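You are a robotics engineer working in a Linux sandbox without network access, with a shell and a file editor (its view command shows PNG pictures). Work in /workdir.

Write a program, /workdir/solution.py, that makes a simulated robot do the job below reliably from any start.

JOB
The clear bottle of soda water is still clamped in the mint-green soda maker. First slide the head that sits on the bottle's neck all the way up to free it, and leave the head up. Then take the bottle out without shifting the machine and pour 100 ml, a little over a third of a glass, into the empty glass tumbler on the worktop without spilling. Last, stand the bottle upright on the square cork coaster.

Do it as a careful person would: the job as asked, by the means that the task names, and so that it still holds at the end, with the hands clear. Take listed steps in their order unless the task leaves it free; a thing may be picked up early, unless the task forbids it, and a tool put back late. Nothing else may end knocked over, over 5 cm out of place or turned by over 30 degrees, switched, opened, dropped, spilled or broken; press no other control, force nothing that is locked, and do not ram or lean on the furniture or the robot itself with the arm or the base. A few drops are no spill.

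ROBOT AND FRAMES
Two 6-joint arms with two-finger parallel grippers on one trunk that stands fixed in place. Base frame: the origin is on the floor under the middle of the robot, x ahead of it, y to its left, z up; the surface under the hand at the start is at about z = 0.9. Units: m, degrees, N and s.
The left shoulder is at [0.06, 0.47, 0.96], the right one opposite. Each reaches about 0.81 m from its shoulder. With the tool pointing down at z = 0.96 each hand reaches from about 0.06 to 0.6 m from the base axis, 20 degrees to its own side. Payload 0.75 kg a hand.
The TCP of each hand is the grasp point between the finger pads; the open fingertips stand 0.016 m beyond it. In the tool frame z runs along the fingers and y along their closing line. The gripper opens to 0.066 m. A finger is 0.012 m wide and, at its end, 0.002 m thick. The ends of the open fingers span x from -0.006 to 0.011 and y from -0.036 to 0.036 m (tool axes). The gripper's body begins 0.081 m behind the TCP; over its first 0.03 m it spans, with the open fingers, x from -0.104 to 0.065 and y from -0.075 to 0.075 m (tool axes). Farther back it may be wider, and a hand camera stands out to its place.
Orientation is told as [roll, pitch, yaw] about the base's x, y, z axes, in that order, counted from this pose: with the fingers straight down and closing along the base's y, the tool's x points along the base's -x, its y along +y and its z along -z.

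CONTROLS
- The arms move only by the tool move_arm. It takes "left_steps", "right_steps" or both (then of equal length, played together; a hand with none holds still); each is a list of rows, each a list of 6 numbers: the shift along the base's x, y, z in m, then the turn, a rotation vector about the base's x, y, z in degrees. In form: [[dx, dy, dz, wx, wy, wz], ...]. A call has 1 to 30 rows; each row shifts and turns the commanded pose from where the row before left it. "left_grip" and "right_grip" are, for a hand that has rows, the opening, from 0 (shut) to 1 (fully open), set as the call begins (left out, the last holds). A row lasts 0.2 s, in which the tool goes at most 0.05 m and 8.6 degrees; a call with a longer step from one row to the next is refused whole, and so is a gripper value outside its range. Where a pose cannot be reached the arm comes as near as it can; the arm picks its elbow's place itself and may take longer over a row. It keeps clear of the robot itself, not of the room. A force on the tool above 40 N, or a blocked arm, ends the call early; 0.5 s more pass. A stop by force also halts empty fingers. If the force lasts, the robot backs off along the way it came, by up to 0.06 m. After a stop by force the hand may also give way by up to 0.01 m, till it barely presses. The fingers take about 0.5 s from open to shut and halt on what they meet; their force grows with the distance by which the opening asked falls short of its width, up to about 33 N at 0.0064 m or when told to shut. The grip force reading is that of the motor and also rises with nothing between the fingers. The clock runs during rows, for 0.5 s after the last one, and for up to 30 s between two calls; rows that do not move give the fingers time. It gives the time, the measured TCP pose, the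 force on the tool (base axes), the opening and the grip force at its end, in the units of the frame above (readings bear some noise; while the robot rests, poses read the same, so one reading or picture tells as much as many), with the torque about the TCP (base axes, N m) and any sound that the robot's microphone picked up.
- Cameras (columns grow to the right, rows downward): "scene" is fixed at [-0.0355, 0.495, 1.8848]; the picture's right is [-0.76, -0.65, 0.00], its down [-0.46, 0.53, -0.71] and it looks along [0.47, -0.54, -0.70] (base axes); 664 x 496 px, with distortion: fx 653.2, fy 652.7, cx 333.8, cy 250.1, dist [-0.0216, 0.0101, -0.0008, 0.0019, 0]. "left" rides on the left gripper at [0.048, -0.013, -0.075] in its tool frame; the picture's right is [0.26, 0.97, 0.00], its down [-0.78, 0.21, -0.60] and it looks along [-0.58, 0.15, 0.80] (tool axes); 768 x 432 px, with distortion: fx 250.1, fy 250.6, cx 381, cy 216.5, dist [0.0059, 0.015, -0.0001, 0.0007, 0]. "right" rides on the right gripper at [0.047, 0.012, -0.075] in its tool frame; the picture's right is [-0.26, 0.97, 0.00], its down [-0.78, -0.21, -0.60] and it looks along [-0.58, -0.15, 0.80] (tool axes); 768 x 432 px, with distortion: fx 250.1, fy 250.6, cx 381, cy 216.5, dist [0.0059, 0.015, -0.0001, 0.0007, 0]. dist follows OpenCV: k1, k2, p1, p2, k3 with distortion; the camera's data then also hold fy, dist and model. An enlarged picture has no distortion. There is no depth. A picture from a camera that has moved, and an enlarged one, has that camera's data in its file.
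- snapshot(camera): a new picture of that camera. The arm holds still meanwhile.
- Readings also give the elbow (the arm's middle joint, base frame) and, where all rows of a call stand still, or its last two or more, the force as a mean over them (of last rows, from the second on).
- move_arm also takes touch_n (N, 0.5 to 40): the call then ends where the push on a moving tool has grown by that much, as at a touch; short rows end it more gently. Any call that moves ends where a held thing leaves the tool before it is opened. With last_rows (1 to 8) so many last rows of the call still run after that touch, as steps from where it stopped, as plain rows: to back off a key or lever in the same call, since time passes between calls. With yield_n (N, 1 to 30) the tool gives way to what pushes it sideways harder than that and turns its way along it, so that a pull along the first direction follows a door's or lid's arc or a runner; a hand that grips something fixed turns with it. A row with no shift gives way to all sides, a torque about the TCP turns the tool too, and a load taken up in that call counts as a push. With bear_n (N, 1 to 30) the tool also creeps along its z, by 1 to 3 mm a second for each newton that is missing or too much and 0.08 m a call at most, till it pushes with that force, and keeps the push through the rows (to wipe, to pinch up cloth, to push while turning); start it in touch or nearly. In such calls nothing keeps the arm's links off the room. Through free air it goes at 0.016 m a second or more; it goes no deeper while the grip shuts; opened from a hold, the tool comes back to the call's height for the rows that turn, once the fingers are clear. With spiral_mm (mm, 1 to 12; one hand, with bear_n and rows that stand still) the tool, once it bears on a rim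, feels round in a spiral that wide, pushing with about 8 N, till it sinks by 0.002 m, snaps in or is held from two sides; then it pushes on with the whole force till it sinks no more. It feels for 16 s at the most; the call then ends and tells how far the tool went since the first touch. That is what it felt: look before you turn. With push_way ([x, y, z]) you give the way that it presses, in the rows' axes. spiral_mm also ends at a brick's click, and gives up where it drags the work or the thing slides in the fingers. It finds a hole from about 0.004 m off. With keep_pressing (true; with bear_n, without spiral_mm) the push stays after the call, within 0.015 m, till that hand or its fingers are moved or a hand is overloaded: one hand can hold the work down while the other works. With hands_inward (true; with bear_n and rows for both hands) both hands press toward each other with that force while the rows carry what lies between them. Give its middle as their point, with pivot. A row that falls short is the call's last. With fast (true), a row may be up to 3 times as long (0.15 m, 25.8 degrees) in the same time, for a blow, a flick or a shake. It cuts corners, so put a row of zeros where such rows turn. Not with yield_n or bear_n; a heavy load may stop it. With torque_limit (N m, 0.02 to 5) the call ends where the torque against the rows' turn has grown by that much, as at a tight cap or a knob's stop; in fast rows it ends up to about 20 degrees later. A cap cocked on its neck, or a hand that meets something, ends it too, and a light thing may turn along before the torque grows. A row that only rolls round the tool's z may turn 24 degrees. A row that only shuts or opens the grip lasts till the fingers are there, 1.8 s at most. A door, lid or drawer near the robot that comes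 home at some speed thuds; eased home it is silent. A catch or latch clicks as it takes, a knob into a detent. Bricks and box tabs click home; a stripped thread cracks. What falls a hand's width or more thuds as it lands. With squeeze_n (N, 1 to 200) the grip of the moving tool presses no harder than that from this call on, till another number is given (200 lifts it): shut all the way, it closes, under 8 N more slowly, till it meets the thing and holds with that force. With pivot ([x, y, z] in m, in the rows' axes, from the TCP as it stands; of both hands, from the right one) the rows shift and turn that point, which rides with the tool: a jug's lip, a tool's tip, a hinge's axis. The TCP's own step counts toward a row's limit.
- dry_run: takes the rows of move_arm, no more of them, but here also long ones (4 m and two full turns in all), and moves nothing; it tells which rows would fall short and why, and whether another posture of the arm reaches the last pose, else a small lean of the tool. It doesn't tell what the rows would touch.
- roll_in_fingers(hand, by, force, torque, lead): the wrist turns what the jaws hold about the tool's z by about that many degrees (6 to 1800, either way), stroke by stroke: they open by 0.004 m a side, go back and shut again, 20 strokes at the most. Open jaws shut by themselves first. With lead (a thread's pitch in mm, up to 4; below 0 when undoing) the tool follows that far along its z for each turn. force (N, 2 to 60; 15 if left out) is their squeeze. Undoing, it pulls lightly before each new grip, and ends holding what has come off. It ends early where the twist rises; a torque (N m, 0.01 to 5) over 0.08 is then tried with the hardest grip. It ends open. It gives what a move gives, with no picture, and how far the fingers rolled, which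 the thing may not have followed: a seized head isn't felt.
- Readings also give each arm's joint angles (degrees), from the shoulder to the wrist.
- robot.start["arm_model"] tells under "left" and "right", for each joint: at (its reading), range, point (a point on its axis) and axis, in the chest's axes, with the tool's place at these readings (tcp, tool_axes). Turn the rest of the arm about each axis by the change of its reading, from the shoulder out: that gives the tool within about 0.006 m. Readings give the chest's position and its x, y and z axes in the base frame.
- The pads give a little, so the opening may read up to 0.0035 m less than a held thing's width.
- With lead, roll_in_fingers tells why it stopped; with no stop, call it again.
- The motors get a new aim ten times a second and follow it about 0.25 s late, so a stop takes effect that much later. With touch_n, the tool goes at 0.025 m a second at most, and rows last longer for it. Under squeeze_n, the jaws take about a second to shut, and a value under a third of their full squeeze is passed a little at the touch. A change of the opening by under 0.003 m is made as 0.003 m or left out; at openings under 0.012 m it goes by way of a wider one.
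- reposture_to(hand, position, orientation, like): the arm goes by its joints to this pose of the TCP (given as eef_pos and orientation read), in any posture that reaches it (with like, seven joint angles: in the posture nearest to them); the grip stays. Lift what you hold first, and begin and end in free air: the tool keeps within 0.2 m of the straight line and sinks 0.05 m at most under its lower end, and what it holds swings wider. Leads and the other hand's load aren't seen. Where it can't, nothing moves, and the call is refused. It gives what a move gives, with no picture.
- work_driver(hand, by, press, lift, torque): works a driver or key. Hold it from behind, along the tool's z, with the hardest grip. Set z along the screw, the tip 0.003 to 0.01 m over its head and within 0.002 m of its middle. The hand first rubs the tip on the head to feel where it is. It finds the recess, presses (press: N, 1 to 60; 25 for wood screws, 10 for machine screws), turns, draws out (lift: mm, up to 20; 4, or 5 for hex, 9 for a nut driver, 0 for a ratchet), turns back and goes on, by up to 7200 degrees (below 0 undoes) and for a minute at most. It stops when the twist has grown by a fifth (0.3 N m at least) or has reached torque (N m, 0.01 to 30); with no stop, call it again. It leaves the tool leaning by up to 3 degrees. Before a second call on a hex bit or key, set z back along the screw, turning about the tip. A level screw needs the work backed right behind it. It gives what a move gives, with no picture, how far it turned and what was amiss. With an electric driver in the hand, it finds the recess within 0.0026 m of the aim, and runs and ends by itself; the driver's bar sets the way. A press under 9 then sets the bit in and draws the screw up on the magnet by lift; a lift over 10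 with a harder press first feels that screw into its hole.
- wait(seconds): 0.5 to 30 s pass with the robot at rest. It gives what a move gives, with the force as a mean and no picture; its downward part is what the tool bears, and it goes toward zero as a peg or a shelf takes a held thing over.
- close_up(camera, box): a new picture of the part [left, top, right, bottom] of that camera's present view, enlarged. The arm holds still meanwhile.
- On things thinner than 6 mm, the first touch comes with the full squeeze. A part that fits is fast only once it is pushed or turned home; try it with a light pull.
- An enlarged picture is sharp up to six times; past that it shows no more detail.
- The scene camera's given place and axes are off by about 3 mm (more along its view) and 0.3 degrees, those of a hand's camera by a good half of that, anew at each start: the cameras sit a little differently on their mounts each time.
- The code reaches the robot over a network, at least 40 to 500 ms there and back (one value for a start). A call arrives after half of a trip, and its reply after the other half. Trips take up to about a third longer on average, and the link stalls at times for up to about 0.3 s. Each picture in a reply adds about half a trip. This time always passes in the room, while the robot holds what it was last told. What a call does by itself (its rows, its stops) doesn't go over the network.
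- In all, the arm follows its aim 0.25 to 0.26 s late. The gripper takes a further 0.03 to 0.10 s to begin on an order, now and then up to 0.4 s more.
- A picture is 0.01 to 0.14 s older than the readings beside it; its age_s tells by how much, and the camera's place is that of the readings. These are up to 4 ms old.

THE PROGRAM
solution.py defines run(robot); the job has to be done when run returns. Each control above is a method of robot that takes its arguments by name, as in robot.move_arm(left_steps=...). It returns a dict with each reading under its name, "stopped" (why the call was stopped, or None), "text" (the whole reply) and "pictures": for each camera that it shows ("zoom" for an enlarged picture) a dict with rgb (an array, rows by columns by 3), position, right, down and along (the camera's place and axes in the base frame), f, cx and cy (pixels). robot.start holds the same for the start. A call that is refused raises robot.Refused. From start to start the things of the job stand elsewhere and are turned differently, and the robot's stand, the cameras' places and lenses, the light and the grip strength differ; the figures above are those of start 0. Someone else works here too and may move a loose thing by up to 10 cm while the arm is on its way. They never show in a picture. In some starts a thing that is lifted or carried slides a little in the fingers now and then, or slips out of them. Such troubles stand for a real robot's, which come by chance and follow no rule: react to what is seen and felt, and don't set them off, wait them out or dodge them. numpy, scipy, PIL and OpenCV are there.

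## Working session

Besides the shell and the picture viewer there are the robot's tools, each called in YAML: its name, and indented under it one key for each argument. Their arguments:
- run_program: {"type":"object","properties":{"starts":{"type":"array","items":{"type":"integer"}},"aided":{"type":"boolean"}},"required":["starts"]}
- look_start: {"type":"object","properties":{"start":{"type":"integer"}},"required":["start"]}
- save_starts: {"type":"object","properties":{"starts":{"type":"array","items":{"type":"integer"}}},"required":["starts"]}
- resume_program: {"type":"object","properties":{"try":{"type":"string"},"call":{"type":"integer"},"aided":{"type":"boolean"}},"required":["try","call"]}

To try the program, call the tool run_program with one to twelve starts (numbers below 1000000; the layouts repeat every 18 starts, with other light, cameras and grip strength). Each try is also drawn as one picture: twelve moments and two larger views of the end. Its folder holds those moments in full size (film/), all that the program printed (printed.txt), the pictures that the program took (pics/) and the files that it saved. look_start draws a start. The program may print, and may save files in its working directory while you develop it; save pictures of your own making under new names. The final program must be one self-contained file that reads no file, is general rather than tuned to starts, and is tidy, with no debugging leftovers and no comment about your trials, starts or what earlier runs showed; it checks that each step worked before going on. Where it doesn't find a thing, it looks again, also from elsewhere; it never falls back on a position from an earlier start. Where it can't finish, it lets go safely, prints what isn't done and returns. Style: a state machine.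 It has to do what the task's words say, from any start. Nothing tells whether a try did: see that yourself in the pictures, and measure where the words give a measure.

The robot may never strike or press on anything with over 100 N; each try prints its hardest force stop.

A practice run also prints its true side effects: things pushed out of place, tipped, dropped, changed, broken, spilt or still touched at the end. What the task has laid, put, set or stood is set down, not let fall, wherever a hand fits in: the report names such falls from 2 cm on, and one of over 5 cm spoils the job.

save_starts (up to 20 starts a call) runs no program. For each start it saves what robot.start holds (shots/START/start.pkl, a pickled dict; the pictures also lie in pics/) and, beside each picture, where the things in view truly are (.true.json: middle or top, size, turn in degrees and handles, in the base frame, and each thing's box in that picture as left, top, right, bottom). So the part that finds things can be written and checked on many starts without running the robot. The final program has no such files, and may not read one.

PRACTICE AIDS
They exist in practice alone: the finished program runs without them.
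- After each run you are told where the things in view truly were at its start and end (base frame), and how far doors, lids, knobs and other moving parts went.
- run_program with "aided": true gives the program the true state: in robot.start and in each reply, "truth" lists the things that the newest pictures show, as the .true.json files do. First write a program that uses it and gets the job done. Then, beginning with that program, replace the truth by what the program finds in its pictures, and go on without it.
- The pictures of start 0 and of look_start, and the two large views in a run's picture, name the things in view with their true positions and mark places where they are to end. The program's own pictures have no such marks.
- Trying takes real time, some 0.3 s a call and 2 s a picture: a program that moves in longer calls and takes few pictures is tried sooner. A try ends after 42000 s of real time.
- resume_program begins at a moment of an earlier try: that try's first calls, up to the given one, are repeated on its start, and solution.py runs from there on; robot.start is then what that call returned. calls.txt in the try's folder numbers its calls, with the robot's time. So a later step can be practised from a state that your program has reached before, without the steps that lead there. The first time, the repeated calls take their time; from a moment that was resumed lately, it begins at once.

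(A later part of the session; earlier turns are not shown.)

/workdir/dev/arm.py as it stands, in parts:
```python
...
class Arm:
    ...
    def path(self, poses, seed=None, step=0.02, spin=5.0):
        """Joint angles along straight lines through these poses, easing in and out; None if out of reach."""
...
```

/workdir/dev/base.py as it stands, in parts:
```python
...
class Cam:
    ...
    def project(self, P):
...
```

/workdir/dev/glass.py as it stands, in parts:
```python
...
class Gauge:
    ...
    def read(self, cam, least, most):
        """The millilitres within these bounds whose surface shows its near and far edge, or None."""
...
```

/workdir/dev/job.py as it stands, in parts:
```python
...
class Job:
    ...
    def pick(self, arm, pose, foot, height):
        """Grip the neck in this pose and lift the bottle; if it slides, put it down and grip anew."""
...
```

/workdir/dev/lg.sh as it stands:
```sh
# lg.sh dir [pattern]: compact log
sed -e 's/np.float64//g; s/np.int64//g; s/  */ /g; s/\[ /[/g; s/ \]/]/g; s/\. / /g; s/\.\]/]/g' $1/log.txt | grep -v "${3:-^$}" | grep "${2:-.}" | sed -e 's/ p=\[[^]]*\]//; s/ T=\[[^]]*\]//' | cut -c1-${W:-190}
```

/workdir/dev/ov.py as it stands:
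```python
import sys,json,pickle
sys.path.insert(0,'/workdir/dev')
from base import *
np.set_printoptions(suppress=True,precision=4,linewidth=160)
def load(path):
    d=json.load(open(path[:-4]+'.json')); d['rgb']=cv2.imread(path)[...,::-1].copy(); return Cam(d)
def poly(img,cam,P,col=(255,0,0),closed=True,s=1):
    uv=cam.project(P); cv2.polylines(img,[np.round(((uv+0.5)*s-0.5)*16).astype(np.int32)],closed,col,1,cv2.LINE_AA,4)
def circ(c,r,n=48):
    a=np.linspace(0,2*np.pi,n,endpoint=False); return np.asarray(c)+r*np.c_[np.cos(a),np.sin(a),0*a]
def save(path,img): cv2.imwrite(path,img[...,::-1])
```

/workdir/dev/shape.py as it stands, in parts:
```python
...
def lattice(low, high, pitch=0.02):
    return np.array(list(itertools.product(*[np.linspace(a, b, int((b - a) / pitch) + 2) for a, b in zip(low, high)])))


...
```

```bash
cd /workdir; cat dev/arm.py dev/find.py
```

```text
def eased(length):
    """The share of a way that is done after each row, for a way of so many full steps."""
    count = int(length) + 1
    speeds = np.ones(count) if count < 3 else np.r_[0.25, 0.6, np.ones(count - 1), 0.6, 0.25]
    return np.cumsum(speeds) / speeds.sum()


class Arm:
    """One arm, steered in the frame of the scene camera, with its joint errors and friction allowed for."""
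    STIFFNESS = np.array([3.2, 3.2, 6.0, 2.0, 2.5, 1.0])    # N m for each degree that a joint is off its aim
    DRAG = np.array([0.15, 0.45, 0.28, 0.24, 0.22, 0.25])   # degrees by which an unloaded joint trails its aim
    SAG = np.array([0.0, 0.17, 0.13, 0.4, 0.3, 0.0])        # degrees for each N m of the arm's own weight

    def __init__(self, robot, side):
        self.robot, self.side = robot, side
        self.sign = 1 if side == 'left' else -1
        self.kin = Kin(robot.start, side)
        self.errors = np.zeros(15)          # joint offsets (6), base shift, camera shift, camera turn
        self.sightings = []
        self.trim = np.zeros((2, 6))        # learnt lead of each joint, going down and going up
        self.way = np.zeros(6)              # in which direction each joint last moved
        self.load = 0.0                     # N, downward
        self.load_place = np.zeros(3)       # where it acts, in the tool frame
        self.take(robot.start)
        self.aim = self.aim_for(self.q)
        self.camera, self.camera_q = Cam(robot.start['pictures'][side]), self.q

    def take(self, reply):
        s = self.side
        self.reply = reply
        self.read = np.array(reply[s + '_eef_pos'], float), from_rpy(reply[s + '_orientation'])
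        self.q = np.array(reply[s + '_joint angles'], float)[self.kin.live]
        self.gap = reply[s + '_finger_gap']
        self.force = np.array(reply.get(s + '_mean force', reply[s + '_contact_force']), float)
        return reply

    # Where the hand truly is

    def pose(self, q=None):
        p, R = self.kin.fk((self.q if q is None else q) + self.errors[:6])
        return p + self.errors[6:9], R

    def solve(self, p, R, seed=None):
        q = self.kin.ik(p - self.errors[6:9], R, (self.q if seed is None else seed) + self.errors[:6])
        if q is None:
            return None
        q = q - self.errors[:6]
        return q if np.all(q > self.kin.range[:, 0] + 3) and np.all(q < self.kin.range[:, 1] - 3) else None

    def bearing(self, p):
        """The azimuth of this point from the shoulder."""
        d = p - self.errors[6:9] - self.kin.point[1]
        return np.degrees(np.arctan2(d[1], d[0]))

    def corrected(self, cam, q, errors):
        (p0, R0), (p1, R1) = self.kin.fk(q), self.kin.fk(q + errors[:6])
        change = R1 @ Rot.from_rotvec(np.radians(errors[12:])).as_matrix() @ R0.T
        place = p1 + change @ (cam.pos - p0) + errors[6:9] + R1 @ errors[9:12]
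        return moved(cam, np.r_[place - cam.pos, Rot.from_matrix(change).as_rotvec()])

    def look(self, worktop):
        """A picture from the hand at its true place; where the worktop shows, it refines the calibration."""
        told = Cam(self.robot.snapshot(camera=self.side)['pictures'][self.side])
        found = worktop.locate(self.corrected(told, self.q, self.errors))
        if found is not None:
            self.sightings.append((told, self.q, found[1][::3], found[2][::3]))
            self.calibrate()
        return self.corrected(told, self.q, self.errors)

    def close_up_of(self, point, half):
        """An enlarged picture from the hand that reaches so far above and below this point."""
        cam = self.corrected(self.camera, self.camera_q, self.errors)
        (p0, R0), (p1, R1) = self.pose(self.camera_q), self.pose()
        box = box_around(cam, p0 + R0 @ R1.T @ (point - p1), half)
        told = Cam(self.robot.close_up(camera=self.side, box=box)['pictures']['zoom'])
        return self.corrected(told, self.q, self.errors)

    def calibrate(self):
        spread = np.r_[[1.5, 1.5, 1.5, 3, 3, 3], [0.005] * 3, [0.002] * 3, [0.2] * 3]

        def misfit(x):
            terms = [(self.corrected(cam, q, x * spread).project(points) - uv).ravel() * 3 / np.sqrt(len(uv) + 10)
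                     for cam, q, points, uv in self.sightings]
            return np.concatenate(terms + [x])
        self.errors = least_squares(misfit, self.errors / spread).x * spread

    # Moving

    def aim_for(self, q):
        """The pose that must be commanded for the joints to come to rest at q."""
        p, R, points, axes = self.kin.chain(q)

        def torque(force, place, joints=6):
            return np.einsum('ij,ij->i', np.cross(place - points, -force * UP), axes) * (np.arange(6) < joints)
        own = torque(8, (points[1] + points[2]) / 2, 2) + torque(7, (points[2] + points[4]) / 2, 3) + torque(9, 0.6 * points[4] + 0.4 * p)
        extra = torque(self.load, p + R @ self.load_place)
        drag = self.DRAG + 0.31 * np.abs(own + extra) / self.STIFFNESS
        trim = (self.trim[0] * (1 - self.way) + self.trim[1] * (1 + self.way)) / 2
        return self.kin.fk(q + self.way * drag - self.SAG * own - extra / self.STIFFNESS + trim)

    def send(self, aims, grip=None, **options):
        """Play these commanded poses as rows."""
        rows, (p, R) = [], self.aim
        for p1, R1 in aims:
            row = np.r_[p1 - p, rotvec(R1 @ R.T)]
            parts = int(max(np.linalg.norm(row[:3]) / 0.049, np.linalg.norm(row[3:]) / 8.5)) + 1
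            rows += [(row / parts).tolist()] * parts
            p, R = p1, R1
        if grip is not None:
            options[self.side + '_grip'] = grip
        for i in range(0, len(rows), 30):
            reply = self.take(self.robot.move_arm(**{self.side + '_steps': rows[i:i + 30]}, **options))
            if reply['stopped']:
                self.aim = self.read
                raise Halt(f"the {self.side} arm was stopped: {reply['stopped']}")
        self.aim = p, R

    def follow(self, path, free=True, **options):
        """Go through these joint angles, one a row; in free air the remaining error is learnt."""
        aims, last, start = [], self.q, self.q
        for q in path:
            self.way = np.where(np.abs(q - last) > (0.02 if aims else 0.12), np.sign(q - last), self.way)
            aims.append(self.aim_for(q))
            last = q
        self.send(aims, **options)
        if free:
            went = (last - start) * self.way > 0.1
            self.trim[(self.way > 0).astype(int), range(6)] += 0.6 * went * np.clip(last - self.q, -1, 1)
            self.trim = np.clip(self.trim, -2.5, 2.5)

    def path(self, poses, seed=None, step=0.02, spin=5.0):
        """Joint angles along straight lines through these poses, easing in and out; None if out of reach."""
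        q = self.q if seed is None else seed
        p, R = self.pose(q)
        knots, lengths = [(p, R)], [0.0]
        for p1, R1 in poses:
            lengths.append(lengths[-1] + 1e-6 + max(np.linalg.norm(p1 - p) / step, np.linalg.norm(rotvec(R1 @ R.T)) / spin))
            knots.append((p1, R1))
            p, R = p1, R1
        path = []
        for s in eased(lengths[-1]) * lengths[-1]:
            i = min(np.searchsorted(lengths, s), len(poses))
            (p0, R0), (p1, R1) = knots[i - 1], knots[i]
            t = (s - lengths[i - 1]) / (lengths[i] - lengths[i - 1])
            q1 = self.solve(p0 + t * (p1 - p0), Rot.from_rotvec(t * np.radians(rotvec(R1 @ R0.T))).as_matrix() @ R0, q)
            if q1 is None or np.abs(q1 - q).max() > 20:
                return None
            path.append(q1)
            q = q1
        return path

    def go(self, *poses, step=0.02, spin=5.0, within=None, **options):
        path = self.path(poses, step=step, spin=spin)
        if path is None:
            raise Halt(f'the {self.side} arm cannot reach that way')
        self.follow(path, **options)
        if within is not None:
            self.settle(path[-1], within)

    def glide(self, q, step=0.02, spin=5.0, **options):
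        """Go straight by the joints to a posture nearby."""
        (p0, R0), (p1, R1) = self.pose(), self.pose(q)
        length = max(np.linalg.norm(p1 - p0) / step, np.abs(q - self.q).max() / spin)
        self.follow([self.q + t * (q - self.q) for t in eased(length)], **options)

    def stride(self, q):
        """Stretch the arm out or draw it in by stairs: shoulder and elbow turning against each other read as a great force."""
        knots = np.linspace(self.q, q, int(abs(q[2] - self.q[2]) / 18) + 2)
        for begin, end in zip(knots, knots[1:]):
            raised = (begin + end) / 2
            raised[1:3] = np.minimum(begin, end)[1:3] - 1
            self.glide(raised)
            self.glide(end)

    def assume(self, p, R, like):
        """Glide to this pose, in the posture nearest to the given one."""
        q = self.solve(np.asarray(p, float), R, np.array(like, float))
        if q is None:
            raise Halt(f'the {self.side} arm cannot reach its outlook')
        self.glide(q, step=0.04, spin=7)

    def settle(self, q, within):
        for _ in range(4):
            if np.linalg.norm(self.pose()[0] - self.pose(q)[0]) < within:
                return
            self.follow([q, q])

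    def bear(self, q, load, way, rows=5):
        """Stay at q while the load and the joints' leads change over to these."""
        aims, before = [], (self.load, self.way)
        for t in np.linspace(0, 1, rows + 1)[1:]:
            self.load, self.way = before[0] + t * (load - before[0]), before[1] + t * (np.array(way) - before[1])
            aims.append(self.aim_for(q))
        self.send(aims)

    def roll(self, degrees, rate, rest=0):
        """Turn the last joint alone, by so many degrees a row, then keep still for some rows."""
        p, R = self.aim
        aims = [(p, R @ turn(UP, degrees * t)) for t in eased(abs(degrees) / rate)]
        self.send(aims + aims[-1:] * rest)

    def grip(self, opening, rows=4):
        self.send([self.aim] * rows, grip=opening)


def silhouettes(cam, feet, profile):
    """The outline of an upright vessel at each of these feet, as a closed chain of pixels."""
    heights = np.linspace(0, profile[-1, 0], int(profile[-1, 0] / 0.008))
    radii = np.interp(heights, *profile.T)
    away = cam.pos - feet
    edge = np.arccos(np.clip((radii + np.gradient(radii, heights) * (away[:, 2:] - heights)) / np.hypot(away[:, :1], away[:, 1:2]), -1, 1))
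    bow = np.linspace(-1, 1, 12)[1:-1]
    angles = np.arctan2(away[:, 1:2], away[:, :1]) + np.hstack([edge[:, :1] * bow, edge, np.pi + (np.pi - edge[:, -1:]) * bow, -edge[:, ::-1]])
    heights = np.r_[0 * bow, heights, 0 * bow + heights[-1], heights[::-1]]
    radii = np.interp(heights, *profile.T)
    return cam.project(feet[:, None] + np.stack([radii * np.cos(angles), radii * np.sin(angles), heights + 0 * angles], -1))


def blanked(cam, points):
    """The picture with the thing that these points outline painted out."""
    cam, ahead = copy.copy(cam), points[(points - cam.pos) @ cam.R[2] > 0.02]
    if len(ahead) > 2:
        hull = cv2.convexHull(cam.project(ahead).astype(np.int32))
        cam.rgb = cv2.fillConvexPoly(np.ascontiguousarray(cam.rgb).copy(), hull, (0, 0, 0))
    return cam


def find_vessel(cams, profile, feet):
    """Near which of these feet a clear vessel stands, known by its dim and greenish outline; and how well that shows."""
    def scorer(gap):
        images = []
        for cam in cams:
            sigma = 0.6 * gap * cam.K[0, 0] / np.linalg.norm(feet.mean(0) - cam.pos)
            colours = np.log(balanced(cam) + 10)
            pale = ((np.ptp(colours, axis=2) < 0.15) & (colours.min(2) > 4.1)).astype(np.float32)
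            pale = cv2.erode(pale, np.ones((5, 5), np.uint8))
            images.append([cv2.GaussianBlur(image * pale, (0, 0), sigma) for image in (colours[..., 0], colours[..., 0] - colours[..., 1], 1)])

        def score(places):
            votes, voters = 0, 0
            for cam, (red, warmth, pale) in zip(cams, images):
                chains = silhouettes(cam, places, profile)
                along = np.roll(chains, -1, 1) - np.roll(chains, 1, 1)
                normals = along[..., ::-1] * [-1, 1] / (np.linalg.norm(along, axis=2, keepdims=True) + 1e-9)
                sides = chains + np.multiply.outer([-gap, gap], normals * cam.K[0, 0] / np.linalg.norm(places - cam.pos, axis=1)[:, None, None])
                share = np.nan_to_num(pick(pale, sides)) + 1e-6
                dimmer, greener = (np.nan_to_num(np.diff(pick(image, sides) / share, axis=0)[0]) for image in (red, warmth))
                seen = (share.min(0) > 0.5) & (pick(pale, 0.7 * chains + 0.3 * chains.mean(1, keepdims=True)) > 0.5)
                votes = votes + (seen * np.minimum(np.tanh(dimmer / 0.1), np.tanh(greener / 0.01))).mean(1)
                voters = voters + seen.mean(1)
            return votes / (0.7 * voters + 0.3)
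        return score
    coarse = scorer(0.004)
    foot, quality = climb(coarse, best_of(coarse, feet), (0.004, 0.004, 0), 1)
    return climb(scorer(0.002), foot, (0.004, 0.004, 0), 2, 9)[0], quality


def find_vessel_again(cams, profile, feet, before, other):
    """The same for a vessel that was seen before, made exact by its edges; the other one, given by points, is left out."""
    rough, tint = find_vessel([blanked(cam, other) for cam in cams], profile, feet)
    foot, edges = max((fit_vessel(cams, profile, np.r_[guess[:2], before[2]]) for guess in (rough, before)), key=lambda fit: fit[1])
    return foot, edges + 0.5 * tint * (apart(foot, rough) < 0.02)


def find_coaster(cams, places):
    """Near which of these places the cork square lies, and how well its outline shows."""
    side = np.c_[np.ones(8), np.linspace(-0.8, 0.8, 8), np.zeros(8)]
    square = np.vstack([side @ turn(UP, angle).T for angle in (0, 90, 180, 270)])
    places = places + COASTER_HEIGHT * UP
    views, likely = [], np.zeros(len(places), bool)
    for cam in cams:
        red, green, blue = np.moveaxis(np.log(balanced(cam)), 2, 0)
        cork = (np.clip((red - blue - 0.15) / 0.25, 0, 1) * (red - green < 0.42) * (red > 4)).astype(np.float32)
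        pale = (np.clip((0.25 - np.abs(red - blue)) / 0.15, 0, 1) * (red > 4)).astype(np.float32)
        scale = cam.K[0, 0] / np.linalg.norm(places.mean(0) - cam.pos)
        views.append((cam, cork, pale, scale))
        likely |= pick(cv2.GaussianBlur(cork, (0, 0), 0.015 * scale), cam.project(places)) > 0.25
    if not likely.any():
        return None, 0.0

    def scorer(gap):
        blurred = [[cv2.GaussianBlur(image, (0, 0), 0.4 * gap * scale) for image in (cork, pale)] for _, cork, pale, scale in views]

        def score(poses):
            outline = square @ Rot.from_rotvec(poses[:, 3:] * UP).as_matrix().transpose(0, 2, 1)
            inside, outside = (poses[:, None, :3] + outline * (COASTER_SIDE / 2 + offset) for offset in (-gap, gap))
            return sum(np.nan_to_num(pick(cork, cam.project(inside)) * pick(pale, cam.project(outside))).mean(1)
                       for cam, (cork, pale) in zip(cams, blurred))
        return score
    poses = np.vstack([np.c_[places[likely], np.full(likely.sum(), yaw)] for yaw in np.radians(np.arange(0, 90, 10))])
    pose, quality = climb(scorer(0.004), best_of(scorer(0.007), poses), (0.006, 0.006, 0, 0.15), 3)
    return pose[:3], quality
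```

```bash
cd /workdir; cat dev/shape.py dev/glass.py; cat dev/lib.py; cat dev/w1.py
```

```text
BOTTLE = np.array([(0.0, 0.0375), (0.118, 0.0375), (0.169, 0.0173), (0.189, 0.0173)])     # height, radius
TUMBLER = np.array([(0.0, 0.028), (0.1, 0.034)])
TUMBLER_INSIDE = np.array([(0.009, 0.0257), (0.1, 0.0308)])
GRIP_HEIGHT = 0.1695        # of the TCP above the bottle's foot: low on the neck, so that the lip stands clear
GRIP_GAP = 0.0343           # what the fingers read there; lower, on the shoulder, it grows by 0.8 mm for each mm
GRIP_SHORT = 0.005          # by how much the TCP stays short of the neck's axis, where the fingers are narrow
BOTTLE_WEIGHT = 3.2         # N
SEAT_HEIGHT = 0.016         # of the bottle's foot in the machine
COASTER_SIDE, COASTER_HEIGHT = 0.09, 0.005


def ring(radius, count=24):
    angles = np.linspace(0, 2 * np.pi, count, endpoint=False)
    return radius * np.c_[np.cos(angles), np.sin(angles), np.zeros(count)]


def lattice(low, high, pitch=0.02):
    return np.array(list(itertools.product(*[np.linspace(a, b, int((b - a) / pitch) + 2) for a, b in zip(low, high)])))


HAND_POINTS = np.vstack([lattice((-0.04, -0.075, -0.115), (0.065, 0.075, -0.075)),
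                         lattice((-0.104, -0.04, -0.125), (-0.04, 0.04, -0.081)),
                         lattice((-0.045, -0.045, -0.24), (0.045, 0.045, -0.115), 0.03)])
BOTTLE_POINTS = np.vstack([ring(np.interp(h, *BOTTLE.T), 16) + h * UP for h in np.linspace(0, 0.189, 14)])
TUMBLER_POINTS = np.vstack([ring(radius) + height * UP for height, radius in TUMBLER])


def hand_points(pose, hold=None):
    """Points all over the hand in this pose, and over the bottle that it holds."""
    points = pose[0] + HAND_POINTS @ pose[1].T
    return points if hold is None else np.vstack([points, hold.points(pose)])


def cylinder_distance(points, foot, height, radius):
    d = points - foot
    out = np.c_[np.hypot(d[:, 0], d[:, 1]) - radius, d[:, 2] - height]
    return (np.linalg.norm(np.maximum(out, 0), axis=1) + np.minimum(out.max(1), 0)).min()


def machine_distance(points, machine):
    local = (points - machine.origin) @ machine.axes
    return min(np.linalg.norm(np.maximum(np.maximum(low - local, local - high), 0), axis=1).min() for low, high, _ in machine.parts())


class Hold:
    """How the bottle lies in a hand: its foot and axes in the tool frame."""

    def __init__(self, pose, foot, gap):
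        p, R = pose
        self.foot, self.axes = (foot - p) @ R, R.T
        self.gap, self.slid = gap, 0.0

    def points(self, pose, local=BOTTLE_POINTS):
        p, R = pose
        return p + (self.foot + local @ self.axes.T) @ R.T

    def pose(self, place, R, local=np.zeros(3)):
        """The tool pose with these axes that has this point of the bottle at this place."""
        return place - R @ (self.foot + self.axes @ local), R


def gradients(cam, sigma):
    """The slopes of the picture's log brightness, to the right and downward."""
    level = np.log(cv2.GaussianBlur(cam.rgb.astype(np.float32).mean(2), (0, 0), sigma) + 25)
    return cv2.Sobel(level, cv2.CV_32F, 1, 0, scale=sigma / 8), cv2.Sobel(level, cv2.CV_32F, 0, 1, scale=sigma / 8)


def edge_strength(slopes, uv, typical=0.006):
    """How much the picture changes across these curves (..., points, 2) rather than along them, from -1 to 1."""
    along = np.gradient(uv, axis=-2)
    along /= np.linalg.norm(along, axis=-1, keepdims=True) + 1e-9
    gx, gy = pick(slopes[0], uv), pick(slopes[1], uv)
    across, lengthwise = gx * along[..., 1] - gy * along[..., 0], gx * along[..., 0] + gy * along[..., 1]
    return np.nan_to_num((across ** 2 - 2 * lengthwise ** 2).clip(-across ** 2 - lengthwise ** 2) / (gx ** 2 + gy ** 2 + typical ** 2))


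def climb(score, start, spans, rounds=4, count=7):
    """The best point of a batch score, sought on ever finer grids; and its score."""
    best, spans = np.array(start, float), np.array(spans, float)
    for _ in range(rounds):
        points = best + np.array(list(itertools.product(*[np.linspace(-s, s, count) if s else [0] for s in spans])))
        values = score(points)
        best, spans = points[values.argmax()], spans * 2.5 / (count - 1)
        count = 5
    return best, values.max()


def best_of(score, points):
    return points[np.concatenate([score(part) for part in np.array_split(points, len(points) // 2000 + 1)]).argmax()]


def find_mouth(cam, pose):
    """The middle of the bottle's mouth between the fingers, in the tool frame, and how well its rim shows."""
    p, R = pose
    slopes = gradients(cam, 1.3)
    rims = np.array([ring(radius, 72)[:, [2, 0, 1]] for radius in (0.0173, 0.0153)])

    def score(middles):
        return edge_strength(slopes, cam.project(p + (middles[:, None, None] + rims) @ R.T)).mean((1, 2))
    grid = lattice((0.002, -0.004, -0.01), (0.025, 0.004, 0.014), 0.0008)
    coarse = np.concatenate([score(part) for part in np.array_split(grid, 8)])
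    return max((climb(score, grid[i], [0.0006] * 3, 2, 5) for i in np.argsort(-coarse)[:25]), key=lambda fit: fit[1])


def arc(cam, middle, radius, start, stop, count):
    """Part of a level circle, by the angle from the side that faces the camera; as offsets from its middle."""
    near = unit((cam.pos - middle) * [1, 1, 0])
    angles = np.radians(np.linspace(start, stop, count))[:, None]
    return radius * (np.cos(angles) * near + np.sin(angles) * np.cross(UP, near))


def flanks(cam, foot, profile, count):
    """The two side lines of an upright vessel as this camera sees them; as offsets from its foot."""
    heights = np.linspace(profile[0, 0], profile[-1, 0], count)
    radii = np.interp(heights, *profile.T)
    slopes = np.gradient(radii, heights)
    away = cam.pos - foot
    near = unit(away * [1, 1, 0])
    cosine = np.clip((radii + slopes * (away[2] - heights)) / (away @ near), -1, 1)
    return np.array([heights[:, None] * UP + radii[:, None] * (cosine[:, None] * near + side * np.sqrt(1 - cosine[:, None] ** 2) * np.cross(UP, near))
                     for side in (1, -1)])


def vessel_lines(cam, foot, profile):
    """The flanks, the near foot line and the rim of a vessel as this camera sees them; as offsets from its foot."""
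    height, radius = profile[-1]
    return np.array([*flanks(cam, foot, profile, 50), arc(cam, foot, profile[0, 1], -80, 80, 50),
                     height * UP + arc(cam, foot, radius, -90, 90, 50), height * UP + arc(cam, foot, radius, 90, 270, 50)])


def fit_vessel(cams, profile, foot):
    """The place near this foot where the vessel's fine edges show best, and how well they do in the best picture."""
    views = [(cam, vessel_lines(cam, foot, profile), gradients(cam, max(0.0006 * cam.K[0, 0] / np.linalg.norm(foot - cam.pos), 0.8)))
             for cam in cams]

    def votes(feet):
        return np.array([edge_strength(slopes, cam.project(feet[:, None, None] + lines)).mean((1, 2)) for cam, lines, slopes in views])
    foot, _ = climb(lambda feet: (np.maximum(votes(feet), 0) ** 2).sum(0), foot, (0.016, 0.016, 0), 2, 33)
    return foot, votes(foot[None]).max()


def volume(level):
    """The millilitres that the tumbler holds up to this level."""
    floor, narrow = TUMBLER_INSIDE[0]
    wide = np.interp(level, *TUMBLER_INSIDE.T)
    return 1e6 * np.pi * (level - floor) * (narrow ** 2 + narrow * wide + wide ** 2) / 3


class Gauge:
    """Reads the water's level in close pictures of the tumbler, all taken from one place."""
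    LEVELS = np.arange(0.009, 0.09, 0.00025)

    def __init__(self, cam, foot):
        curves = vessel_lines(cam, foot, TUMBLER)
        axes = np.array([unit(np.cross(UP, foot - cam.pos)), UP, unit(foot + 0.05 * UP - cam.pos)])
        shift = np.zeros(3)
        for sigma, spans, count in ((2.5, (0.008, 0.005, 0.008), 17), (1.5, (0.001, 0.001, 0.004), 9)):
            slopes = gradients(cam, sigma)

            def score(shifts):
                return edge_strength(slopes, cam.project(foot + (shifts @ axes)[:, None, None] + curves)).mean((1, 2))
            shift, self.quality = climb(score, shift, spans, 2, count)
        self.foot = foot + shift @ axes
        self.outline = cam.project(self.foot + curves)
        halves = np.array([arc(cam, self.foot, 1, -75, 75, 60), arc(cam, self.foot, 1, 105, 255, 60)])
        levels = self.LEVELS[:, None, None, None]
        self.surfaces = cam.project(self.foot + levels * UP + np.interp(levels, *TUMBLER_INSIDE.T) * halves)
        self.before = np.maximum(self.edges(cam), 0)
        self.last, self.calm = self.pattern(cam), np.inf

    def edges(self, cam):
        """How well the near and the far edge of a surface show at each level."""
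        return np.mean([edge_strength(gradients(cam, sigma), self.surfaces, 0.008).mean(2) for sigma in (1.5, 2.5)], axis=0)

    def pattern(self, cam):
        return np.nan_to_num([pick(slope, self.surfaces[self.LEVELS < 0.06]) for slope in gradients(cam, 1.5)])

    def stirred(self, cam):
        """Whether the tumbler's inside has changed since the last picture, more than it does while all is calm."""
        now = self.pattern(cam)
        change, self.last = np.abs(now - self.last).mean(), now
        self.calm = min(self.calm, change)
        note('change', round(change / self.calm, 1))
        return change > 1.8 * self.calm

    def read(self, cam, least, most):
        """The millilitres within these bounds whose surface shows its near and far edge, or None."""
        note('outline', round(edge_strength(gradients(cam, 1.5), self.outline).mean() / self.quality, 2))
        if edge_strength(gradients(cam, 1.5), self.outline).mean() < 0.2 * self.quality:
            raise Halt('the tumbler is no longer in its place')
        new = self.edges(cam) - 0.7 * self.before
        total = (new + maximum_filter1d(new, 9, axis=0)).sum(1) / 2 + 0.3 * new[:, 0]
        amounts = volume(self.LEVELS)
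        note('free peak', round(amounts[total.argmax()], 1), round(total.max(), 2))
        total[(amounts < least) | (amounts > most)] = 0
        return amounts[total.argmax()] if total.max() > 0.3 else None
import sys,glob,os; sys.path.insert(0,'/workdir/dev')
from ov import *
for f in ('reg','mach','shape','glass','find','arm'): exec(open(f'/workdir/dev/{f}.py').read())
def cam(d): c=Cam.__new__(Cam); c.__dict__.update(d); return c
exec(open('/workdir/dev/lib.py').read())
import pickle
out=[]
for f in sys.argv[1:]:
    name,cs,near,places,T=pickle.load(open(f,'rb'))
    row=[]
    for c in cs:
        c=cam(c); im=c.rgb.copy()
        ch=silhouettes(c,near[None],BOTTLE if name=='bottle' else TUMBLER)[0]
        for p in ch[::2]: cv2.circle(im,tuple(int(v) for v in p),1,(255,0,0),-1)
        row.append(cv2.resize(im,(int(im.shape[1]*300/im.shape[0]),300),interpolation=cv2.INTER_AREA))
    r=np.hstack(row); out.append(r)
w=max(r.shape[1] for r in out)
cv2.imwrite('/workdir/w1.png',np.vstack([np.pad(r,((0,0),(0,w-r.shape[1]),(0,0))) for r in out])[...,::-1])
```

```bash
cd /workdir; ls runs/027_start14 runs/027_start14/pics | head -60; W=170 sh dev/lg.sh runs/027_start14 | head -20; cat dev/mont.py; cat dev/mach.py | head -60
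```

```text
runs/027_start14:
calls.txt
film
film.png
log.txt
pics
printed.txt
solution.py
state_0_survey.pkl
state_105_recover.pkl
state_105_survey.pkl
state_112_end.pkl
state_112_give_up.pkl
state_14_recover.pkl
state_14_survey.pkl
state_27_recover.pkl
state_27_survey.pkl
state_40_recover.pkl
state_40_survey.pkl
state_53_recover.pkl
state_53_survey.pkl
state_66_recover.pkl
state_66_survey.pkl
state_79_recover.pkl
state_79_survey.pkl
state_92_recover.pkl
state_92_survey.pkl

runs/027_start14/pics:
000_left.json
000_left.png
000_right.json
000_right.png
000_scene.json
000_scene.png
004_scene.json
004_scene.png
007_zoom.json
007_zoom.png
008_zoom.json
008_zoom.png
009_left.json
009_left.png
010_right.json
010_right.png
013_left.json
013_left.png
016_left.json
016_left.png
018_right.json
018_right.png
021_scene.json
021_scene.png
024_zoom.json
024_zoom.png
025_zoom.json
025_zoom.png
026_left.json
026_left.png
027_right.json
== survey call 0 wall 0
calibration [0 0 0 0 0 0] [-0.4 0 -0.1 -0.9 -0.1 -1.5] [] [49, 89]
!! survey a hand's camera does not know the worktop again
L: t=27.8 q=[51 -16 137 -122 44 -46] gap=0.0659 F=[6 -12 -2] head=0.055 [0.561, 0.2] B=[0.561, 0.215, 1.01] tilt=0
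R: t=32.7 q=[68 -14 98 -44 53 147] gap=0.0659 F=[-3 -11 -7] head=0.055 [0.561, 0.2] B=[0.561, 0.215, 1.01] tilt=0
== recover call 14 wall 62
== survey call 14 wall 62
calibration [0 0 0 0 0 0] [-0.4 0.1 -0.2 -0.9 -0 -1.4] [] [49, 89, 39, 77]
!! survey a hand's camera does not know the worktop again
L: t=54.9 q=[50 -15 136 -123 44 -46] gap=0.0659 F=[7 -11 -2] head=0.055 [0.561, 0.2] B=[0.561, 0.215, 1.01] tilt=0
R: t=59.8 q=[68 -17 99 -44 55 145] gap=0.0659 F=[-4 -10 -8] head=0.055 [0.561, 0.2] B=[0.561, 0.215, 1.01] tilt=0
== recover call 27 wall 112
== survey call 27 wall 112
calibration [0 0 0 0 0 0] [-0.4 0.1 -0.2 -0.9 -0 -1.4] [] [49, 89, 39, 77, 33, 69]
!! survey a hand's camera does not know the worktop again
L: t=82.2 q=[51 -15 137 -122 44 -46] gap=0.0659 F=[6 -12 -3] head=0.055 [0.561, 0.2] B=[0.561, 0.215, 1.01] tilt=0
R: t=87.1 q=[68 -21 100 -42 58 143] gap=0.0659 F=[-3 -9 -6] head=0.055 [0.561, 0.2] B=[0.561, 0.215, 1.01] tilt=0
== recover call 40 wall 163
== survey call 40 wall 163
calibration [0 0 0 0 0 0] [-0.4 0.1 -0.2 -0.9 -0 -1.4] [] [49, 89, 39, 77, 33, 69, 29, 65]
import sys,glob
from PIL import Image
out,cols,scale=sys.argv[1],int(sys.argv[2]),float(sys.argv[3])
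fs=[f for a in sys.argv[4:] for f in sorted(glob.glob(a))]
ims=[Image.open(f).convert('RGB') for f in fs]
ims=[i.resize((int(i.width*scale),int(i.height*scale)),Image.LANCZOS) for i in ims]
w,h=max(i.width for i in ims),max(i.height for i in ims)
W=Image.new('RGB',(w*cols,h*((len(ims)+cols-1)//cols)))
for j,i in enumerate(ims): W.paste(i,(w*(j%cols),h*(j//cols)))
W.save(out); print(len(fs),W.size)
# The soda maker's rounded boxes, from the foot of the bottle's axis; y runs from the column to the handle.
BASE = ((-0.06, -0.16, 0.0), (0.06, 0.06, 0.019), 0.0085)
COLUMN = ((-0.0485, -0.1583, 0.016), (0.0485, -0.0764, 0.329), 0.0136)
HEAD = ((-0.0336, -0.075, 0.222), (0.0336, 0.033, 0.2587), 0.0035)
HEAD_TRAVEL = 0.055


def balanced(cam):
    """The picture as floats, scaled so that its pale surfaces are grey."""
    rgb = cv2.GaussianBlur(cam.rgb, (0, 0), 0.7).astype(np.float32) + 1
    level = rgb.mean(2)
    pale = (level > 80) & (level < 245) & (np.ptp(rgb, axis=2) < 0.16 * level)
    if pale.sum() < 500:
        return rgb
    return rgb / np.median(rgb[pale] / level[pale][:, None], axis=0).astype(np.float32)


def mintness(cam):
    r, g, b = np.moveaxis(balanced(cam), 2, 0)
    return np.clip((g - r) / (g + r + 20) / 0.12, 0, 1) * (g > b) * (g > 45)


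def pick(image, uv):
    """Bilinear values of the image at these pixels; NaN outside it."""
    flat = np.asarray(uv, np.float32).reshape(-1, 2)
    values = map_coordinates(image, flat.T[::-1], order=1, cval=np.nan, output=np.float32)
    return values.reshape(np.shape(uv)[:-1])


class Machine:
    def __init__(self, x, y, yaw, lift=0.0):
        self.pose = np.array([x, y, yaw, lift], float)
        self.origin = np.array([x, y, TABLE_Z])
        self.axes = turn(UP, yaw)
        self.lift = lift

    def at(self, local):
        return self.origin + np.asarray(local, float) @ self.axes.T

    def parts(self):
        rise = np.array([0, 0, self.lift])
        return [BASE, COLUMN, (HEAD[0] + rise, HEAD[1] + rise, HEAD[2])]

    def corners(self, low, high, radius):
        return self.at(list(itertools.product(*zip(np.add(low, radius), np.subtract(high, radius)))))

    def outline(self, cam):
        """Points on the outline of each part as this camera sees it, their outward normals and parts."""
        points, normals, owners = [], [], []
        for k, (low, high, radius) in enumerate(self.parts()):
            corners = self.corners(low, high, radius)
            middle = corners.mean(0)
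            for a, b in itertools.combinations(range(8), 2):
                if (a ^ b) not in (1, 2, 4):
                    continue
                n = unit(np.cross(corners[a] - cam.pos, corners[b] - cam.pos))
                n *= np.sign(n @ (cam.pos - middle))
                if ((corners - cam.pos) @ n).max() > 1e-9:
                    continue
                count = int(np.linalg.norm(corners[a] - corners[b]) / 0.006) + 2
```

```bash
cd /workdir; python3 dev/mont.py w1.png 2 0.9 runs/027_start14/pics/00[49]_*.png runs/027_start14/pics/01[036]_*.png runs/027_start14/pics/007_zoom.png; cat dev/ov.py | head -30
```

```text
6 (1382, 1344)
import sys,json,pickle
sys.path.insert(0,'/workdir/dev')
from base import *
np.set_printoptions(suppress=True,precision=4,linewidth=160)
def load(path):
    d=json.load(open(path[:-4]+'.json')); d['rgb']=cv2.imread(path)[...,::-1].copy(); return Cam(d)
def poly(img,cam,P,col=(255,0,0),closed=True,s=1):
    uv=cam.project(P); cv2.polylines(img,[np.round(((uv+0.5)*s-0.5)*16).astype(np.int32)],closed,col,1,cv2.LINE_AA,4)
def circ(c,r,n=48):
    a=np.linspace(0,2*np.pi,n,endpoint=False); return np.asarray(c)+r*np.c_[np.cos(a),np.sin(a),0*a]
def save(path,img): cv2.imwrite(path,img[...,::-1])
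```

View /workdir/w1.png

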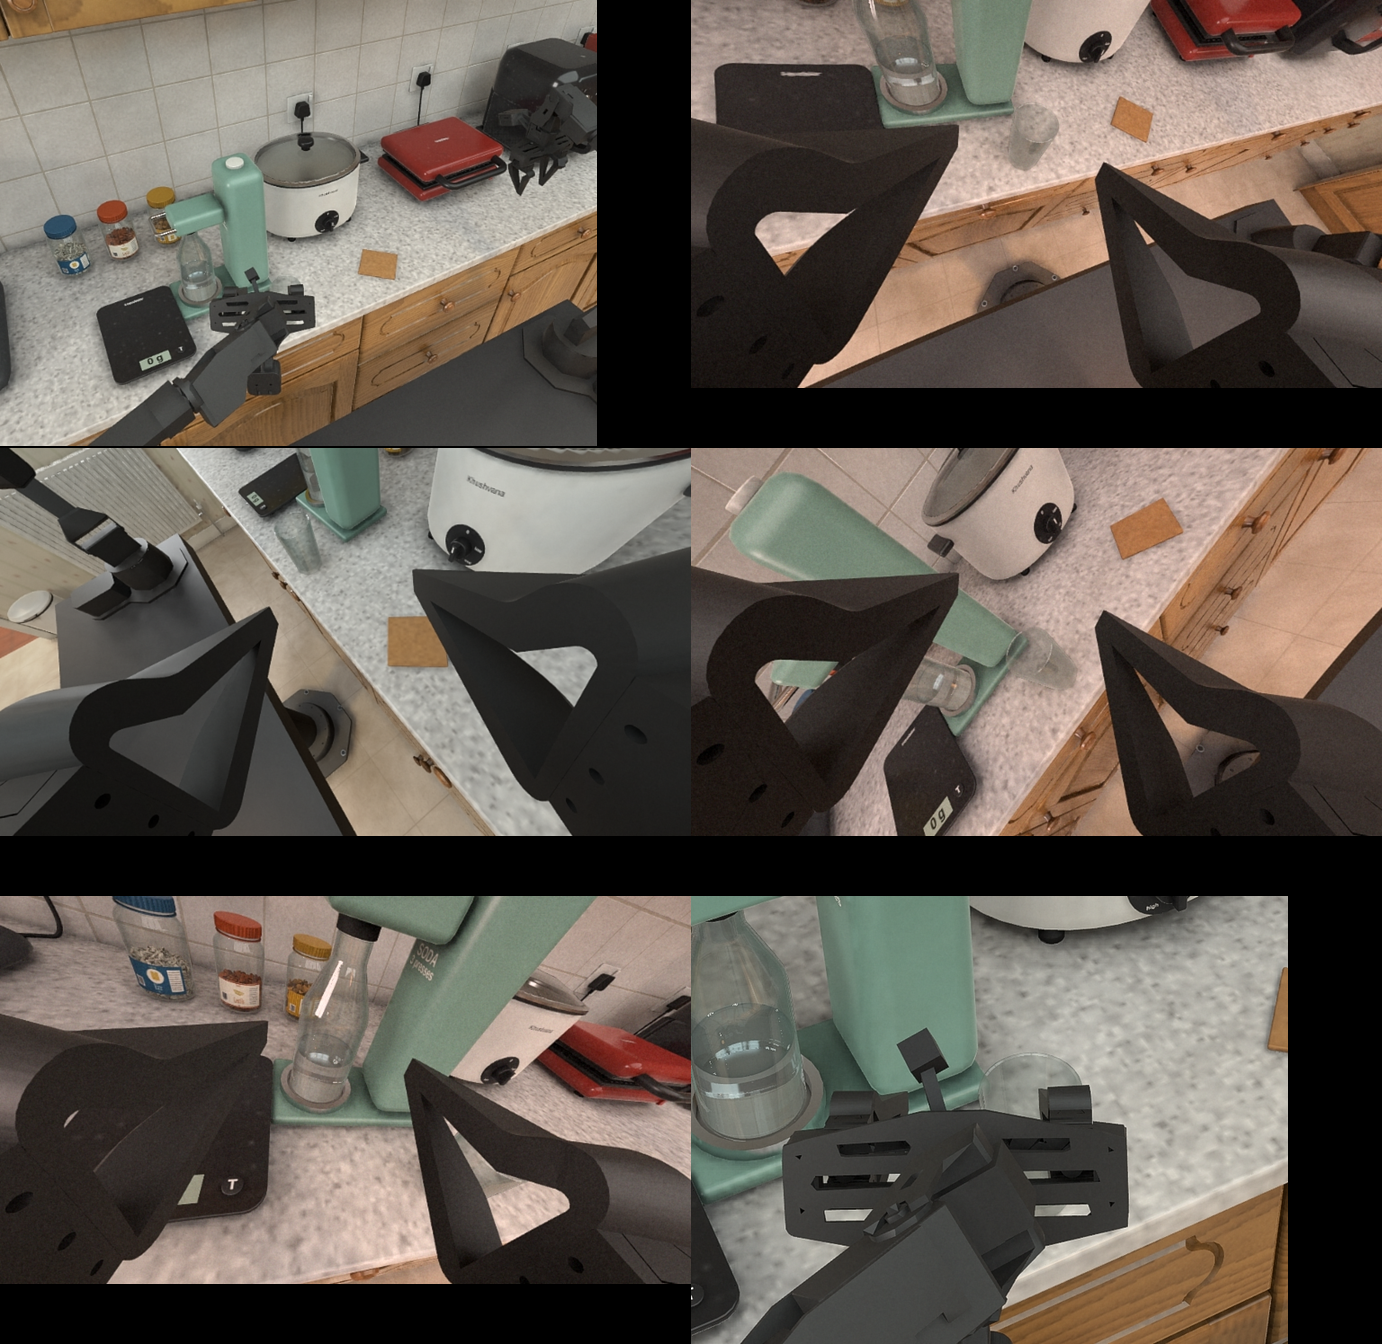

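```bash
cd /workdir; cat > dev/x1.py <<'E'
exec(open('/workdir/dev/lib.py').read())
import re
seen={}
for d in sorted(glob.glob('/workdir/runs/*_start*'))+glob.glob('/workdir/shots/*'):
    m=re.search(r'(\d+)$',d)
    if m and os.path.exists(d+'/pics/000_left.png'): seen[int(m.group(1))]=d
G=lattice((0.36,-0.65,0.9),(0.7,0.65,0.9),0.01)
def tint(c):
    rgb=np.stack([pick(c.rgb[...,k].astype(np.float32),c.project(G)) for k in range(3)],1)
    rgb=rgb[(rgb.mean(1)>80)&(rgb.max(1)<250)]
    s=np.median(rgb/rgb.mean(1,keepdims=True),axis=0)
    near=np.abs(rgb/rgb.mean(1,keepdims=True)-s).max(1)<0.04
    return s,len(rgb),near.mean(),np.median(rgb.mean(1))
for n,d in sorted(seen.items()):
    print(n,*['%s %d %.2f L%d |'%(tint(load(f'{d}/pics/000_{k}.png'))[0].round(2),*tint(load(f'{d}/pics/000_{k}.png'))[1:]) for k in ('scene','left','right')])
E
python3 dev/x1.py
```

```text
0 [0.98 1.02 1.  ] 6068 0.78 L155 | [1.   1.02 0.98] 2358 0.96 L165 | [0.99 1.02 0.99] 2350 0.95 L150 |
1 [0.97 1.02 1.02] 5568 0.69 L148 | [0.99 1.01 1.  ] 2210 0.94 L132 | [1.04 1.03 0.92] 2174 0.89 L163 |
2 [0.97 1.02 1.01] 5984 0.72 L162 | [0.99 1.01 1.  ] 2336 0.94 L144 | [0.98 1.01 1.01] 2086 0.86 L151 |
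3 [0.97 1.01 1.02] 7604 0.78 L194 | [0.96 1.01 1.03] 2292 0.96 L182 | [1.02 1.02 0.97] 2410 0.89 L195 |
4 [0.99 1.01 1.  ] 6634 0.75 L165 | [1.03 1.   0.97] 2342 0.92 L193 | [0.98 1.   1.02] 2436 0.93 L170 |
5 [0.98 1.01 1.01] 5690 0.68 L163 | [0.96 1.02 1.02] 2206 0.90 L147 | [0.94 1.02 1.04] 2564 0.92 L172 |
6 [0.98 1.01 1.01] 6166 0.78 L170 | [1.02 1.   0.98] 2314 0.94 L164 | [0.99 1.01 1.  ] 2378 0.95 L172 |
7 [0.99 1.01 1.  ] 5694 0.72 L204 | [1.01 1.01 0.98] 2368 0.93 L191 | [1.02 1.01 0.97] 2466 0.96 L182 |
8 [0.97 1.02 1.01] 7552 0.82 L181 | [0.98 1.02 1.  ] 2406 0.98 L174 | [1.   1.01 0.98] 2548 0.95 L168 |
9 [1.   1.02 0.98] 5474 0.66 L171 | [0.93 1.03 1.04] 2344 0.88 L164 | [0.99 1.03 0.98] 2582 0.87 L204 |
10 [1.02 1.01 0.97] 6386 0.79 L183 | [0.99 1.02 0.99] 2278 0.97 L166 | [1.   1.01 0.99] 2288 0.95 L162 |
11 [0.95 1.01 1.05] 6296 0.77 L171 | [1. 1. 1.] 2246 0.91 L194 | [0.98 1.01 1.01] 2562 0.94 L182 |
12 [0.95 1.02 1.04] 5708 0.68 L164 | [0.96 1.01 1.03] 2094 0.94 L125 | [0.98 1.   1.02] 2412 0.91 L152 |
13 [0.95 1.   1.05] 5814 0.66 L152 | [0.95 1.   1.05] 2208 0.92 L150 | [0.98 1.   1.02] 2568 0.89 L156 |
14 [1.03 1.01 0.96] 7248 0.87 L172 | [1.1  0.98 0.92] 2412 0.94 L151 | [1.01 1.01 0.98] 2444 0.97 L173 |
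15 [0.99 1.02 0.99] 5788 0.61 L174 | [0.98 1.02 1.  ] 2306 0.98 L175 | [0.98 1.01 1.01] 2634 0.93 L179 |
16 [0.98 1.01 1.  ] 5894 0.63 L149 | [0.97 1.01 1.02] 2330 0.98 L158 | [0.96 1.01 1.02] 2550 0.98 L159 |
17 [1.02 1.01 0.97] 6612 0.79 L186 | [1.02 1.   0.98] 2322 0.91 L156 | [1.   1.01 0.99] 2754 0.91 L188 |
24 [0.99 1.01 1.  ] 6506 0.81 L168 | [1.01 1.   0.99] 2570 0.96 L184 | [0.99 1.01 1.  ] 2428 0.95 L193 |
28 [1.03 1.01 0.96] 8282 0.82 L188 | [1.   1.01 0.99] 2280 0.94 L160 | [1.01 1.01 0.99] 2306 0.93 L173 |
1018 [1.01 1.01 0.98] 7536 0.88 L158 | [1. 1. 1.] 2236 0.97 L191 | [1.   1.01 0.99] 2342 0.94 L181 |
1019 [1.01 1.01 0.98] 7816 0.84 L182 | [1.01 1.01 0.98] 2240 0.91 L179 | [1.02 1.01 0.97] 2652 0.92 L185 |
1020 [1.05 1.03 0.92] 7138 0.78 L169 | [1.03 1.02 0.95] 2232 0.92 L150 | [1.04 1.01 0.95] 2710 0.88 L186 |
1021 [0.99 1.01 1.  ] 7074 0.77 L159 | [1.01 1.01 0.98] 2102 0.86 L199 | [1.01 1.02 0.98] 2540 0.91 L161 |
1022 [0.95 1.   1.04] 5930 0.77 L172 | [0.96 1.   1.04] 2414 0.96 L158 | [0.96 0.99 1.04] 2372 0.97 L173 |
1023 [0.96 1.   1.04] 6682 0.81 L158 | [0.96 1.   1.04] 2282 0.99 L161 | [0.9  1.01 1.09] 2618 0.94 L167 |
1024 [0.94 1.01 1.04] 6152 0.82 L180 | [1.03 1.   0.97] 2322 1.00 L155 | [1.04 1.   0.96] 2616 0.98 L171 |
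1025 [1.   1.01 1.  ] 6264 0.78 L155 | [0.93 1.02 1.05] 2122 0.93 L135 | [0.96 1.02 1.02] 2464 0.94 L150 |
1026 [0.98 1.01 1.01] 7124 0.79 L183 | [0.94 1.01 1.05] 2336 0.91 L148 | [1. 1. 1.] 2508 0.92 L183 |
1027 [1.03 1.02 0.95] 5660 0.66 L160 | [0.98 1.03 1.  ] 2294 0.93 L152 | [1.02 1.02 0.96] 2102 0.91 L153 |
1028 [0.99 1.01 1.  ] 5430 0.77 L139 | [0.98 1.   1.01] 2280 0.96 L142 | [0.95 1.01 1.03] 2104 0.87 L162 |
1029 [1.   1.02 0.98] 5930 0.72 L169 | [0.97 1.02 1.01] 2236 0.99 L171 | [1.   1.02 0.98] 2260 0.93 L155 |
1030 [0.97 1.01 1.02] 6144 0.79 L158 | [0.95 1.01 1.04] 2216 0.96 L154 | [1.01 1.01 0.98] 2272 0.94 L129 |
1031 [1.01 1.01 0.98] 5696 0.70 L173 | [0.97 1.03 1.01] 2288 0.90 L157 | [1.   1.01 0.99] 2578 0.91 L176 |
1032 [0.97 1.02 1.02] 6538 0.84 L160 | [0.97 1.01 1.02] 2338 0.95 L155 | [0.96 1.01 1.02] 2308 0.95 L160 |
1033 [0.96 1.02 1.03] 5952 0.74 L161 | [0.97 1.01 1.01] 2256 0.98 L181 | [0.94 1.02 1.04] 2354 0.97 L164 |
1034 [0.99 1.02 1.  ] 6784 0.81 L157 | [0.97 1.01 1.02] 2382 0.98 L170 | [0.99 1.01 1.  ] 2448 0.95 L148 |
1035 [1.04 1.   0.96] 5380 0.67 L147 | [0.97 1.01 1.02] 2240 0.88 L154 | [0.99 1.01 1.  ] 2484 0.91 L160 |
1036 [0.99 1.02 0.99] 6230 0.74 L170 | [1.01 1.01 0.99] 2268 0.97 L158 | [1.01 1.02 0.97] 2242 0.95 L139 |
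1037 [0.98 1.02 1.  ] 6188 0.79 L171 | [0.99 1.01 1.  ] 2250 0.97 L201 | [1.   1.03 0.98] 2350 0.97 L168 |
```

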